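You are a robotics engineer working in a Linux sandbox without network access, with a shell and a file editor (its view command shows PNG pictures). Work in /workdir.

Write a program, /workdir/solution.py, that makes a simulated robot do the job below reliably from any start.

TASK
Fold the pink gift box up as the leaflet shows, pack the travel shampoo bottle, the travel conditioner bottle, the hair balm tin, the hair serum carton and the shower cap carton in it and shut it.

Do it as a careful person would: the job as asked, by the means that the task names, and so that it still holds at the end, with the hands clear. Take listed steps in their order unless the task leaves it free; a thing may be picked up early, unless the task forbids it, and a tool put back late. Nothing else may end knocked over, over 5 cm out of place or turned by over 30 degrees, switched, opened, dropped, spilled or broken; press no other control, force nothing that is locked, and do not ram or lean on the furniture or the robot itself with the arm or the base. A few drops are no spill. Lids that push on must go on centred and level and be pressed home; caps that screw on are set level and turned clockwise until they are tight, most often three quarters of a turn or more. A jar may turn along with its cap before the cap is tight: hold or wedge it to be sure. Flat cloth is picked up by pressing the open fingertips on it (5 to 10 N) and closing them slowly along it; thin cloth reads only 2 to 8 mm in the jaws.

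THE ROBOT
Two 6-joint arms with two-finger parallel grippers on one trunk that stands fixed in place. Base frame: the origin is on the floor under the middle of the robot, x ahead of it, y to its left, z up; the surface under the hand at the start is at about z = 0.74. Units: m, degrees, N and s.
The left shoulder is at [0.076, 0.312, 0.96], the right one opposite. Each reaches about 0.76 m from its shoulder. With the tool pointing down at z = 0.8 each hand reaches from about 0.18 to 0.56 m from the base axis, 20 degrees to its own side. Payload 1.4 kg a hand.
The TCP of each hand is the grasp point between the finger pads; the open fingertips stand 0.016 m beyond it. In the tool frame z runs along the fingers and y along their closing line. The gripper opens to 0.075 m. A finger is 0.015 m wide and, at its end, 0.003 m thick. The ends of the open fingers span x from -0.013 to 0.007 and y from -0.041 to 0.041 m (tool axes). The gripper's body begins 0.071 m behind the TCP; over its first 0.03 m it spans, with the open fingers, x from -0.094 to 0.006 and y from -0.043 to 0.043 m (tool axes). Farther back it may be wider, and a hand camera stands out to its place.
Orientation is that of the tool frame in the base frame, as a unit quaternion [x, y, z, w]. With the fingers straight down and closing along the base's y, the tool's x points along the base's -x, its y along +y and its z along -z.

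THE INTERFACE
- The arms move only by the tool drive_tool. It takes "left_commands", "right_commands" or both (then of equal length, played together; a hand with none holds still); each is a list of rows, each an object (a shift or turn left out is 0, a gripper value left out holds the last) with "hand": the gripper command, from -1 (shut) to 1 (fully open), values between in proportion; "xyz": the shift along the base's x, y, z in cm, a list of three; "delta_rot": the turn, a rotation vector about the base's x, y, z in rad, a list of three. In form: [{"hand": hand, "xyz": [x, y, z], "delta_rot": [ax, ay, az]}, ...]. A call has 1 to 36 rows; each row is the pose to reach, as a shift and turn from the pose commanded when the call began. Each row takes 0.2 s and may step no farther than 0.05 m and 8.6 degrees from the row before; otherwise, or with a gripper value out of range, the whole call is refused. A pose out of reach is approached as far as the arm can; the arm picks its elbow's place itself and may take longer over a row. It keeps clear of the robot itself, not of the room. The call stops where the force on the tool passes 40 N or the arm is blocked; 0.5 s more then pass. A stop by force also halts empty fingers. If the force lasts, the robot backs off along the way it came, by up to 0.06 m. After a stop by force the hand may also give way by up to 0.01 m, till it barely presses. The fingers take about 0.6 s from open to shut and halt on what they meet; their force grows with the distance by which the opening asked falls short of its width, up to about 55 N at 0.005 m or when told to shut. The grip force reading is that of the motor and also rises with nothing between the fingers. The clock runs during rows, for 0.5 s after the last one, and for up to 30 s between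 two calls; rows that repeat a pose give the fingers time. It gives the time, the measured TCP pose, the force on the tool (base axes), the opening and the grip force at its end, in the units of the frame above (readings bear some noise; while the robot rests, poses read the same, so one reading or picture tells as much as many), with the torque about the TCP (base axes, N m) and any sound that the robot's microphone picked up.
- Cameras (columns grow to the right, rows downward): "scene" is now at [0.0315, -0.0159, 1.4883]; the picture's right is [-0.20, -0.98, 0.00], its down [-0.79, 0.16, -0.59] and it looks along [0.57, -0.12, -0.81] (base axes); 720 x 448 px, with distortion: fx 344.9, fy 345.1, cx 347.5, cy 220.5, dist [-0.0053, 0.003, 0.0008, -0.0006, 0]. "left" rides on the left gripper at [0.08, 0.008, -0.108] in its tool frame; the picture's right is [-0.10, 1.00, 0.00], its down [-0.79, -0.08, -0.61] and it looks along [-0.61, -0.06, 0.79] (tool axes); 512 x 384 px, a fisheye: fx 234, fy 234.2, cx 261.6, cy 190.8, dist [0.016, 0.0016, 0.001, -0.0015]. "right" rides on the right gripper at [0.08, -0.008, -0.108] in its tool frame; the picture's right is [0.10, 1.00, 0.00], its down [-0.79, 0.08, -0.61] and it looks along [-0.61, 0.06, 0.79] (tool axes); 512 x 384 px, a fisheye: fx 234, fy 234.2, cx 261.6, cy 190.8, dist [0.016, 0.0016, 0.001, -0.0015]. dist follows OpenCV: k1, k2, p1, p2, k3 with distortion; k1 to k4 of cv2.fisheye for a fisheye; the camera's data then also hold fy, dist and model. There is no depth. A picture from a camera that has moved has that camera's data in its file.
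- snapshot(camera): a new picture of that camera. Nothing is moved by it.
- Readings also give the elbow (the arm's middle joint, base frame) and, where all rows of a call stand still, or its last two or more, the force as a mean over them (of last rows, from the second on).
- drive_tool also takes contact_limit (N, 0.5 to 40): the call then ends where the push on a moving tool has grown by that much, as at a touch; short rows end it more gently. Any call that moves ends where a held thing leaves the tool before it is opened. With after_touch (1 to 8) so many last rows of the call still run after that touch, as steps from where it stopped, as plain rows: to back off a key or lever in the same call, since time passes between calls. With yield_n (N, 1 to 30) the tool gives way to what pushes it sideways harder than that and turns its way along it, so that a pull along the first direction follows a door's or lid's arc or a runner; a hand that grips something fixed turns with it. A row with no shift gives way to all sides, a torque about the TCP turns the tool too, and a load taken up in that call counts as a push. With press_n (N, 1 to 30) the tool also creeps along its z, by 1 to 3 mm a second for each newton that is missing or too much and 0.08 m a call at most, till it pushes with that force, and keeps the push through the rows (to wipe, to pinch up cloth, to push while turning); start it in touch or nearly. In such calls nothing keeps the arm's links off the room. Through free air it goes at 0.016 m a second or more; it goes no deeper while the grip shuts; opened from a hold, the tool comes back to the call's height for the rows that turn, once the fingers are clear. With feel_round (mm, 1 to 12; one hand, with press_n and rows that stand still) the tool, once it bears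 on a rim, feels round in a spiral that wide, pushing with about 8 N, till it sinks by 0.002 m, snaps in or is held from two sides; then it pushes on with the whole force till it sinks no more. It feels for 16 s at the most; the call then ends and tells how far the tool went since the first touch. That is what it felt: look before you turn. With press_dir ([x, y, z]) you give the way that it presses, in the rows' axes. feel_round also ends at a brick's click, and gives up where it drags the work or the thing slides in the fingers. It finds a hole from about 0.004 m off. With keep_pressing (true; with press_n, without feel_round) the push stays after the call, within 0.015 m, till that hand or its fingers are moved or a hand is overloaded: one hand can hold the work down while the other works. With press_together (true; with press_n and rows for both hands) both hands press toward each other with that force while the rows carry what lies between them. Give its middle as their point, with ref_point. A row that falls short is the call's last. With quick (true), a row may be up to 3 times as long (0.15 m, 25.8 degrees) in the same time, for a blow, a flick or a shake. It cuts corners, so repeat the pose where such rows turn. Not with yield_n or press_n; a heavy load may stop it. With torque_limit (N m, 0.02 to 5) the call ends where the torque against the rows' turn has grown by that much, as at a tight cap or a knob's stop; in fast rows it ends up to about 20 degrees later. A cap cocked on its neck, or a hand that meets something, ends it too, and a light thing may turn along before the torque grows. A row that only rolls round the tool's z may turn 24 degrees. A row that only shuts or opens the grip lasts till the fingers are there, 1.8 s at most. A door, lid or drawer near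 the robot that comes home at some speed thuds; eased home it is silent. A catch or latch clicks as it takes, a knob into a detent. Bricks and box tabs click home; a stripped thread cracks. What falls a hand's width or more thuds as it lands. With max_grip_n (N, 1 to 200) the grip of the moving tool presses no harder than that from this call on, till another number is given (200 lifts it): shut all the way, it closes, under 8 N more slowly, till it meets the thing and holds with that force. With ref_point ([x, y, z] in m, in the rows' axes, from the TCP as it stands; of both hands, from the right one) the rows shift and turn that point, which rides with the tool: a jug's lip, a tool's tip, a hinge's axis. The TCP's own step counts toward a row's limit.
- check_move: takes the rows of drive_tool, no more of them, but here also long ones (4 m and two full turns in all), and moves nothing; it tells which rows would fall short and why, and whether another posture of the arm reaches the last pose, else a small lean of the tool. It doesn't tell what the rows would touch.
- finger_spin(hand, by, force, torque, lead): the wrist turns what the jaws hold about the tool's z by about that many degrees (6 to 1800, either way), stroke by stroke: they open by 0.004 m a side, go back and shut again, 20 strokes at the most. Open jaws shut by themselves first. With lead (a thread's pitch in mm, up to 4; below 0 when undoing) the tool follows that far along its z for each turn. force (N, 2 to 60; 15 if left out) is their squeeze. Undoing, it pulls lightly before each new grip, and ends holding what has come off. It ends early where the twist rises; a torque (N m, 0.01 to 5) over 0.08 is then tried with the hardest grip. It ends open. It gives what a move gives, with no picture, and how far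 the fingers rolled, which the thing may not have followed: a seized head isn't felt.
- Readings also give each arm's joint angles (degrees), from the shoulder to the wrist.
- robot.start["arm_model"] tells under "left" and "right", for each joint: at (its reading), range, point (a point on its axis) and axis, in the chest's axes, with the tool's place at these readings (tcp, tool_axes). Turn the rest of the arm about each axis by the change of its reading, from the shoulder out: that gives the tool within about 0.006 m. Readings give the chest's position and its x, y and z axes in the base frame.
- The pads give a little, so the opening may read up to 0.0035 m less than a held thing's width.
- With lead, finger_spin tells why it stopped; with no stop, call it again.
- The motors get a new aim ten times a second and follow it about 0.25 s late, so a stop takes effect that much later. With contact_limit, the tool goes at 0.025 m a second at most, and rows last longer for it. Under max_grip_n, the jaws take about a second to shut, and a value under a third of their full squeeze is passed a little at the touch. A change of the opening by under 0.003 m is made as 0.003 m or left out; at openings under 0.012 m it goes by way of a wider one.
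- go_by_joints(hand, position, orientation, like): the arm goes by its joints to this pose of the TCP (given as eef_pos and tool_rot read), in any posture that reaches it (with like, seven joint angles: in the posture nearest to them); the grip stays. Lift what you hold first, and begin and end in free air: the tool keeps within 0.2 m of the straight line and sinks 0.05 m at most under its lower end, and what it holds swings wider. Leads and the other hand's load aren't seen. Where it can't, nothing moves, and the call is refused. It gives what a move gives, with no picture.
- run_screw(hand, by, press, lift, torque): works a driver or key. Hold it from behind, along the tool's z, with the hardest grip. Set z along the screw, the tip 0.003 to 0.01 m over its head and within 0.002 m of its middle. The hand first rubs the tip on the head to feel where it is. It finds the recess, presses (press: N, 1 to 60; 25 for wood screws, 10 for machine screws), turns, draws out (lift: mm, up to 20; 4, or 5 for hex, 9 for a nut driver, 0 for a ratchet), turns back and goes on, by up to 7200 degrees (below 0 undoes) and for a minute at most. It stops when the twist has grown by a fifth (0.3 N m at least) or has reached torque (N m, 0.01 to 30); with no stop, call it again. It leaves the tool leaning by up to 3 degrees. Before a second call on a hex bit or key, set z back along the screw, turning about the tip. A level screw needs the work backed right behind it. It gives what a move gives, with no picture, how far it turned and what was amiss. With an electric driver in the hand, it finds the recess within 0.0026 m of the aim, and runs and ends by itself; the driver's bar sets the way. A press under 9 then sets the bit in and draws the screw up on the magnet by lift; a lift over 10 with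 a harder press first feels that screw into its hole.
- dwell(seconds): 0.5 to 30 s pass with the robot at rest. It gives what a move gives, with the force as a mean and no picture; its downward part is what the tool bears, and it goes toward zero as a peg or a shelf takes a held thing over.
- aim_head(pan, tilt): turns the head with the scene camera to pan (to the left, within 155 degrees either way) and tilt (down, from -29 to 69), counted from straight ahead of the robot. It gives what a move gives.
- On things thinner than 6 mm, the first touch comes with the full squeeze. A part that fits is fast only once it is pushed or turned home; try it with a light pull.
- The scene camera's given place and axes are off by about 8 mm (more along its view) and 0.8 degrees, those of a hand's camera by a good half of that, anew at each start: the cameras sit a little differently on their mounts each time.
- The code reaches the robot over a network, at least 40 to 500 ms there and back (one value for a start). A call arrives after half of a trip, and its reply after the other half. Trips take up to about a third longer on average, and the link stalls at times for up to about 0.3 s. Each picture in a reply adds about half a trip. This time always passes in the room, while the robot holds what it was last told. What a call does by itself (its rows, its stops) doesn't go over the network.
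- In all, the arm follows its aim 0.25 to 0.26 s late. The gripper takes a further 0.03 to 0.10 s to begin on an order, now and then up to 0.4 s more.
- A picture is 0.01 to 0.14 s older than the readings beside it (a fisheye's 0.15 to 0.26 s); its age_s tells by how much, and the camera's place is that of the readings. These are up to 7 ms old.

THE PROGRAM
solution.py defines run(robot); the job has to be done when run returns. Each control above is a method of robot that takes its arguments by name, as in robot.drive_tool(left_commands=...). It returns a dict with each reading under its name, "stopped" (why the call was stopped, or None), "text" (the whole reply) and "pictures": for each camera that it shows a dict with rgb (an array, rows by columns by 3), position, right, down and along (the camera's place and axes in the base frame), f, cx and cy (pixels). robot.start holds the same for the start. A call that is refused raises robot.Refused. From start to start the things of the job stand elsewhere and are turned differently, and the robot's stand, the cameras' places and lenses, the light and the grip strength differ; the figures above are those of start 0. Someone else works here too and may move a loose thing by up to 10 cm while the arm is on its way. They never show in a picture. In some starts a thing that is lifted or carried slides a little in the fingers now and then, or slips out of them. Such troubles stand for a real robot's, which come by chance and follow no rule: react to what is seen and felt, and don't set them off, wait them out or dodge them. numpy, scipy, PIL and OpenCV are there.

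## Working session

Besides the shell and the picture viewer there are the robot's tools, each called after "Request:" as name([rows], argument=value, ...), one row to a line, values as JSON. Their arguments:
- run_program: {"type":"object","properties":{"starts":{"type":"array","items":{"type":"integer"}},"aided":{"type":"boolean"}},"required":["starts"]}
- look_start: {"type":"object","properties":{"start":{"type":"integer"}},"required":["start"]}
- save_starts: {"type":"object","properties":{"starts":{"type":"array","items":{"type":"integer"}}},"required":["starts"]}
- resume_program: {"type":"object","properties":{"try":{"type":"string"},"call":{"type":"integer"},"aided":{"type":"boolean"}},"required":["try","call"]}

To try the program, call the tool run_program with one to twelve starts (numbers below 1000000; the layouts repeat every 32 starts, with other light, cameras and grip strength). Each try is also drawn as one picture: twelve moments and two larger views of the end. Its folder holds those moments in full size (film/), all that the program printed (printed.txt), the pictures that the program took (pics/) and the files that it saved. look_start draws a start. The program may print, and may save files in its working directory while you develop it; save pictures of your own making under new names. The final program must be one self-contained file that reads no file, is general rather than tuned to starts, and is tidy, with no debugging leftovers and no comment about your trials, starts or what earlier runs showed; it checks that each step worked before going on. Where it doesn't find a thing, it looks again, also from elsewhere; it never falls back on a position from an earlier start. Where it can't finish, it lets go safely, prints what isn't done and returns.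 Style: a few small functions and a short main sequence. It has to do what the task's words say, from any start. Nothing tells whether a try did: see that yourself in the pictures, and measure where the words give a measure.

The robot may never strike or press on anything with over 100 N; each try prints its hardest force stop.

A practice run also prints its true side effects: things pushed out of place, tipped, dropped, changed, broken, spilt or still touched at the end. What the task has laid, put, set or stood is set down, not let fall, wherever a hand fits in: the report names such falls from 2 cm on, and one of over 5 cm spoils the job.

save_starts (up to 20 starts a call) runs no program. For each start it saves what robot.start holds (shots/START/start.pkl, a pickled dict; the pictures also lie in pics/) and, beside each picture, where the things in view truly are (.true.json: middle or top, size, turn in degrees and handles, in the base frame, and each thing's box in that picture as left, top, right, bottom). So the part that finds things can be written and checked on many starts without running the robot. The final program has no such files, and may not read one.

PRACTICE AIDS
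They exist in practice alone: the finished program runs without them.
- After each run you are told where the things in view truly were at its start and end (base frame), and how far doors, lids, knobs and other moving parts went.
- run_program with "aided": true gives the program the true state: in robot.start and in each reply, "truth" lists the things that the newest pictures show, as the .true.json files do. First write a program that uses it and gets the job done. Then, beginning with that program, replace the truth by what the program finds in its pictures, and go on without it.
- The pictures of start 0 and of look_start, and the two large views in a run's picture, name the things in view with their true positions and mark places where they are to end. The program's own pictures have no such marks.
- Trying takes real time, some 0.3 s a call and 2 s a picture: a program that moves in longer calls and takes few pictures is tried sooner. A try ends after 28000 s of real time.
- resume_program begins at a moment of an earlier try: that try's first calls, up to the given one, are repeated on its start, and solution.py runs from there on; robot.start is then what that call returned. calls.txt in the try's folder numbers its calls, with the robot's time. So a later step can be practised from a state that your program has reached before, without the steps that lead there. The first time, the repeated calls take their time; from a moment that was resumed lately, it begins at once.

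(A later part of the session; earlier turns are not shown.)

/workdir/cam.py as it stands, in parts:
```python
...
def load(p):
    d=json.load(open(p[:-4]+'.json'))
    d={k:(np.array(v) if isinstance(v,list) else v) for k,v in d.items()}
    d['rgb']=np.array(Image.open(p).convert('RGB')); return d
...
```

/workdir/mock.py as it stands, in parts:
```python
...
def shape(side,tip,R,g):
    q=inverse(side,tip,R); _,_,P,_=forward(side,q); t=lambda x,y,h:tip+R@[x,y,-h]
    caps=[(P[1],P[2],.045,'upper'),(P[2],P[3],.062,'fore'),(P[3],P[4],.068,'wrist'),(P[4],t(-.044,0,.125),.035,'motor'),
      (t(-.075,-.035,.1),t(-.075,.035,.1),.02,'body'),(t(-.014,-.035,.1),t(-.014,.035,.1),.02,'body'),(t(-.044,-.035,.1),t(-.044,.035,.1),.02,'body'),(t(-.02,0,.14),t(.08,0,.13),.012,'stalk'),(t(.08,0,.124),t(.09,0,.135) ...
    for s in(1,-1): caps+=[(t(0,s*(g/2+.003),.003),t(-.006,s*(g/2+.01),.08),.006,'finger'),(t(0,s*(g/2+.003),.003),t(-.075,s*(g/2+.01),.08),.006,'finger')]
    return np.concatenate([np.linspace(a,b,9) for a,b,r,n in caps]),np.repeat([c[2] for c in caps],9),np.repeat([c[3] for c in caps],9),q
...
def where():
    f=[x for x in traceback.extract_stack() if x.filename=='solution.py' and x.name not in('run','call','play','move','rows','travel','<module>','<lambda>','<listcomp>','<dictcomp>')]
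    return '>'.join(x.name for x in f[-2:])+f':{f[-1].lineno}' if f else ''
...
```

Request:
run_program(starts=[0], aided=true)

```text
start 0: the program ran to its end; ended at 10 s after 130 calls; force stops 0; side effects: none; picture: runs/066_start0/film.png
truly, at the start (base frame, m): pink gift box middle [0.461, -0.174, 0.741], turned 164.0 degrees; travel shampoo bottle middle [0.52, 0.21, 0.75], turned -56.0 degrees; pink gift box inside top [0.461, -0.176, 0.743], turned 164.0 degrees; travel conditioner bottle middle [0.324, 0.156, 0.75], turned 165.0 degrees; hair balm tin middle [0.475, 0.343, 0.75], turned 72.0 degrees; hair serum carton middle [0.641, 0.108, 0.75], turned 29.0 degrees; shower cap carton middle [0.51, 0.11, 0.749], turned -103.0 degrees; pink gift box right side middle [0.35, -0.141, 0.741], turned to 0.0 degrees (shut 90.0, open 0.0); pink gift box right front ear middle [0.381, -0.034, 0.741], turned to -0.0 degrees (shut 90.0, open 0.0); pink gift box right back ear middle [0.319, -0.248, 0.741], turned to 0.0 degrees (shut 90.0, open 0.0); pink gift box front wall middle [0.492, -0.067, 0.741], turned to -0.0 degrees (shut 90.0, open 0.0); pink gift box wall top middle [0.5, -0.04, 0.741], turned to -0.0 degrees (shut 90.0, open 0.0); pink gift box inner wall middle [0.508, -0.014, 0.741], turned to 0.0 degrees (shut 90.0, open 0.0); pink gift box back wall middle [0.43, -0.281, 0.741], turned to -0.0 degrees (shut 90.0, open 0.0); pink gift box right lid wing middle [0.298, -0.356, 0.741], turned to 0.0 degrees (shut 90.0, open 0.0); pink gift box left side middle [0.573, -0.207, 0.741], turned to 0.0 degrees (shut 90.0, open 0.0)
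truly, at the end (base frame, m): pink gift box middle [0.461, -0.174, 0.741], turned 164.0 degrees; travel shampoo bottle middle [0.52, 0.21, 0.75], turned -56.0 degrees; pink gift box inside top [0.461, -0.176, 0.743], turned 164.0 degrees; travel conditioner bottle middle [0.324, 0.156, 0.75], turned 165.0 degrees; hair balm tin middle [0.475, 0.343, 0.75], turned 72.0 degrees; hair serum carton middle [0.641, 0.108, 0.75], turned 29.0 degrees; shower cap carton middle [0.51, 0.11, 0.749], turned -103.0 degrees; pink gift box right side middle [0.35, -0.141, 0.741], turned to 0.0 degrees (shut 90.0, open 0.0); pink gift box right front ear middle [0.381, -0.034, 0.741], turned to -0.0 degrees (shut 90.0, open 0.0); pink gift box right back ear middle [0.319, -0.248, 0.741], turned to 0.0 degrees (shut 90.0, open 0.0); pink gift box front wall middle [0.492, -0.067, 0.741], turned to -0.0 degrees (shut 90.0, open 0.0); pink gift box wall top middle [0.5, -0.04, 0.741], turned to -0.0 degrees (shut 90.0, open 0.0); pink gift box inner wall middle [0.508, -0.014, 0.741], turned to 0.0 degrees (shut 90.0, open 0.0); pink gift box back wall middle [0.43, -0.281, 0.741], turned to -0.0 degrees (shut 90.0, open 0.0); pink gift box right lid wing middle [0.298, -0.356, 0.741], turned to 0.0 degrees (shut 90.0, open 0.0); pink gift box left side middle [0.573, -0.207, 0.741], turned to 0.0 degrees (shut 90.0, open 0.0)
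truly, parts that move: pink gift box right side turns from 90 (shut) to 0 (open) degrees: 0 at the start, 0 to 0 on the way, 0 at the end; pink gift box right front ear turns from 90 (shut) to 0 (open) degrees: -0 at the start, -0 to -0 on the way, -0 at the end; pink gift box right back ear turns from 90 (shut) to 0 (open) degrees: 0 at the start, 0 to 0 on the way, 0 at the end; pink gift box front wall turns from 90 (shut) to 0 (open) degrees: -0 at the start, -0 to -0 on the way, -0 at the end; pink gift box wall top turns from 90 (shut) to 0 (open) degrees: -0 at the start, -0 to -0 on the way, -0 at the end; pink gift box inner wall turns from 90 (shut) to 0 (open) degrees: 0 at the start, 0 to 0 on the way, 0 at the end; pink gift box back wall turns from 90 (shut) to 0 (open) degrees: -0 at the start, -0 to -0 on the way, -0 at the end; pink gift box right lid wing turns from 90 (shut) to 0 (open) degrees: 0 at the start, 0 to 0 on the way, 0 at the end
```

```bash
cd /workdir; python3 - <<'EOF'
import pickle,glob
r=pickle.load(open(glob.glob('runs/066*/probe.pkl')[0],'rb'))
for i in (0,9,41): print(r[i][0],r[i][2][:600],'\n')
EOF
```

```text
('make_room>pick', 'Pleft') left hand would fall short: row 26, 27, 28, 29, 30, 31, 32, 33, 34, 35, 36 (row 26: the arm would meet the robot's body; short by 0.006 m and 0.0 degrees; no clear posture reaches the last pose from here) 

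('fold_far_side>lever_blank', 'Pleft') left hand would fall short: row 35, 36 (row 35: the arm would meet the robot's body; short by 0.004 m and 0.0 degrees; no clear posture reaches the last pose from here) 

('fold_near_side>raise_side', 'body/cam') every row is in reach 
```

```bash
cd /workdir && cat > tmp/probe_fit.py <<'EOF'
import sys; sys.path.insert(0,'/workdir')
from mock import *
r=pickle.load(open(glob.glob('runs/066*/probe.pkl')[0],'rb')); out={}
for k,c,t in r:
    m=re.findall(r'\(row (\d+): ([^;]*); short by ([\d.]+)',t); n=min([int(x[0]) for x in m]+[37]); why=set(x[1][-22:] for x in m if int(x[0])==n)
    S={h:shape(SIDE[h],V(*p)+V(*d)*.0036*(n-2.5)+V(*R)@TIP,V(*R),g) for h,(p,R,d,g) in c.items()}
    a,b=S.values(); Dm=norm(a[0][:,None]-b[0],axis=2)-a[1][:,None]-b[1]; nc=lambda s:~np.isin(s[2],('cam','stalk'))
    if k[1][0]=='P':
        s=S[k[1][1:]]; v=(np.hypot(np.maximum(s[0][:,0]-.19,0),np.maximum(s[0][:,2]-.89,0))-np.where(s[2]=='wrist',.04,s[1])); v[:27]=9; i=v.argmin(); txt=f"{s[2][i]}@{s[0][i,0]*1000:.0f},{s[0][i,2]*1000:.0f}"
    else:
        D2=Dm[nc(a)][:,nc(b)]; i,j=np.unravel_index(D2.argmin(),D2.shape); txt=f"{Dm.min()*1000:.0f}/{D2.min()*1000:.0f}{a[2][nc(a)][i][0]}{b[2][nc(b)][j][0]}"
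    out.setdefault(k,[]).append(txt+('>' if n==37 else '!1' if n==1 else '')+('' if all('body' in w or 'other' in w for w in why) else '?'))
for k,v in out.items(): print(k[0][-22:],k[1],*v)
print(set(x for k,c,t in r for x in re.findall(r'\(row \d+: ([^;]*);',t)))
EOF
python3 tmp/probe_fit.py
```

```text
make_room>pick Pleft finger@174,821 body@186,902
pick>grasp Pleft body@193,849 body@189,853
grasp>set_grip Pleft body@193,849 body@193,873
fold_far_side Pleft body@167,792 motor@202,816
d_far_side>lever_blank Pleft body@167,792 motor@192,806
d_far_side>lever_blank wrist/cam -64/7wb> -64/4wb> -21/-21wf? -10/-10wf?
d_far_side>lever_blank wrist/finger -64/-64wf> -35/-35wb? -64/-64wb> -35/-35wb>
ld_far_side>raise_side Pleft body@167,792 body@272,787
ld_far_side>raise_side body/finger -51/-51ww> -64/-64ww> -55/-55ww> -64/-64ww>
ld_far_side>raise_side wrist/cam -64/-2ww> -64/20ww> -64/-12ww> -64/7ww>
fold_near_side wrist/fore -45/-45wf> -42/-42wf> -30/-30wf> -50/-50wf>
fold_near_side finger/cam -1/9bw> -22/-1ww -7/-7bw> -0/2bw>
d_near_side>raise_side finger/cam 7/7ww> -9/28ww> 1/30ww> -34/-24ww>
d_near_side>raise_side body/cam -35/14ww> -32/17ww> -12/12bw? -25/47ww>
d_near_side>raise_side wrist/fore -33/-33wf? -25/-25wf? -43/-43wf? -27/-27wf?
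ar_front_ear>sweep_ear finger/cam -13/32fw> -13/32fw> -15/21bw> -8/27fw>
ld_near_front_ear>take cam/body -32/37bb> -31/33ww> -30/35bb> -28/35wb>
ar_front_ear>sweep_ear cam/wrist -64/4fb> -62/-9fb> -64/-1bb> -64/2fb>
fold_front_wall cam/body -21/25ww? -51/-51ww> -63/-63ww> -31/3fw?
lock_front_wall wrist/wrist -64/-64ww> 61/61ww? -41/-41ww> -64/-64ww>
fold_back_ear>release body/body -45/-45ww> 15/40bb? -50/-50ww> 4/30ww?
fold_back_ear>take Pleft cam@184,838 cam@185,843
old_back_ear>sweep_ear Pright cam@181,892 cam@195,894
old_back_ear>sweep_ear wrist/cam -64/10ww> -64/23ww> -64/-13ww> -64/16ww>
raise_back_wall wrist/finger -64/-64wf> -64/-64wb> -64/-64wf> -64/-64wf>
roll_wing Pright finger@218,920!1? finger@222,924!1?
fold_flap Pright cam@154,892> cam@155,890>
fold_flap>set_grip Pright cam@154,892> cam@156,876>
crease_wing Pright cam@173,892 cam@180,896
swing_lid_over>release wrist/finger -64/-64wf> -64/-4ww> -64/-64wf> -64/-64wf>
release>set_grip wrist/finger -64/-64wf> -64/-64wb> -46/-46wb> -39/-39wb>
swing_lid_over>release body/finger -51/-51wb> -64/-64wb> -64/-64wb> -34/-34wb>
shut>tuck_flap finger/cam -31/-31bw> -34/10ww> -29/-29bw> -31/22ww>
shut>tuck_flap body/cam -33/-10bw> -29/-29bb> -31/-31bw> -10/17bw>
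shut>tuck_flap body/body -25/-25bb> -21/-21wb> -30/-30bb> -33/-33bb>
shut>tuck_flap finger/finger -37/-37wb> -34/-34wb> -36/-36wb> -22/-22bf>
shut>tuck_flap Pleft cam@160,885> cam@159,893>
shut>tuck_flap wrist/wrist -62/-62ww> -56/-56ww> -63/-63ww> -51/-51ww>
shut>tuck_flap wrist/body -64/-64wb> -64/-64ww> -64/-64wb> -64/-64wb>
{'the arm would meet the other arm', "the arm can't take that pose from this posture", 'joint 4 at its end (1 is at the shoulder)', "the arm would meet the robot's body", 'joint 6 at its end (1 is at the shoulder)'}
```

```bash
cd /workdir; ls; wc -l src/*; cat mk
```

```text
__pycache__
body_exp.py
boxm.py
caldata.py
cam.py
dev.py
drymod.py
kin.py
log.txt
mk
mock.py
mock_more.py
mot.py
old
opt.py
pics
runs
sheet.py
shots
show
solution.py
src
start0
tab.py
tmp
  226 src/a_model.py
  245 src/b_see.py
  322 src/c_rig.py
  172 src/d_items.py
  124 src/e_hold.py
  334 src/f_fold.py
   79 src/g_shut.py
   50 src/h_main.py
 1552 total
#!/usr/bin/env python3
"""./mk [-f] [-r RUN -s STEP] [-l LAST]: build solution.py from src/ (-f: final, without logging); with -r it begins at that step"""
import argparse,glob,pickle,py_compile,base64
p=argparse.ArgumentParser(); p.add_argument('-f',action='store_true'); p.add_argument('-r'); p.add_argument('-s',type=int,default=0); p.add_argument('-l',type=int); p.add_argument('-x'); a=p.parse_args()
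src=''.join(open(f).read() for f in sorted(glob.glob('src/[a-z]_*.py'))); st=None
if a.r:
    run=glob.glob('runs/'+a.r+'*')[0]
    with open(run+'/data.pkl','rb') as f:
        try:
            while 1:
                x=pickle.load(f)
                if x[0]=='state' and x[1]==a.s: st=base64.b64encode(x[3]); print(run,'call',x[2])
        except EOFError: pass
    assert st
if a.x: src+=open(a.x).read()
if not a.f: src+=f'STATE={st!r}; FIRST={a.s}; LAST={a.l}\n'+open('dev.py').read()
open('solution.py','w').write(src); py_compile.compile('solution.py',doraise=True)
```

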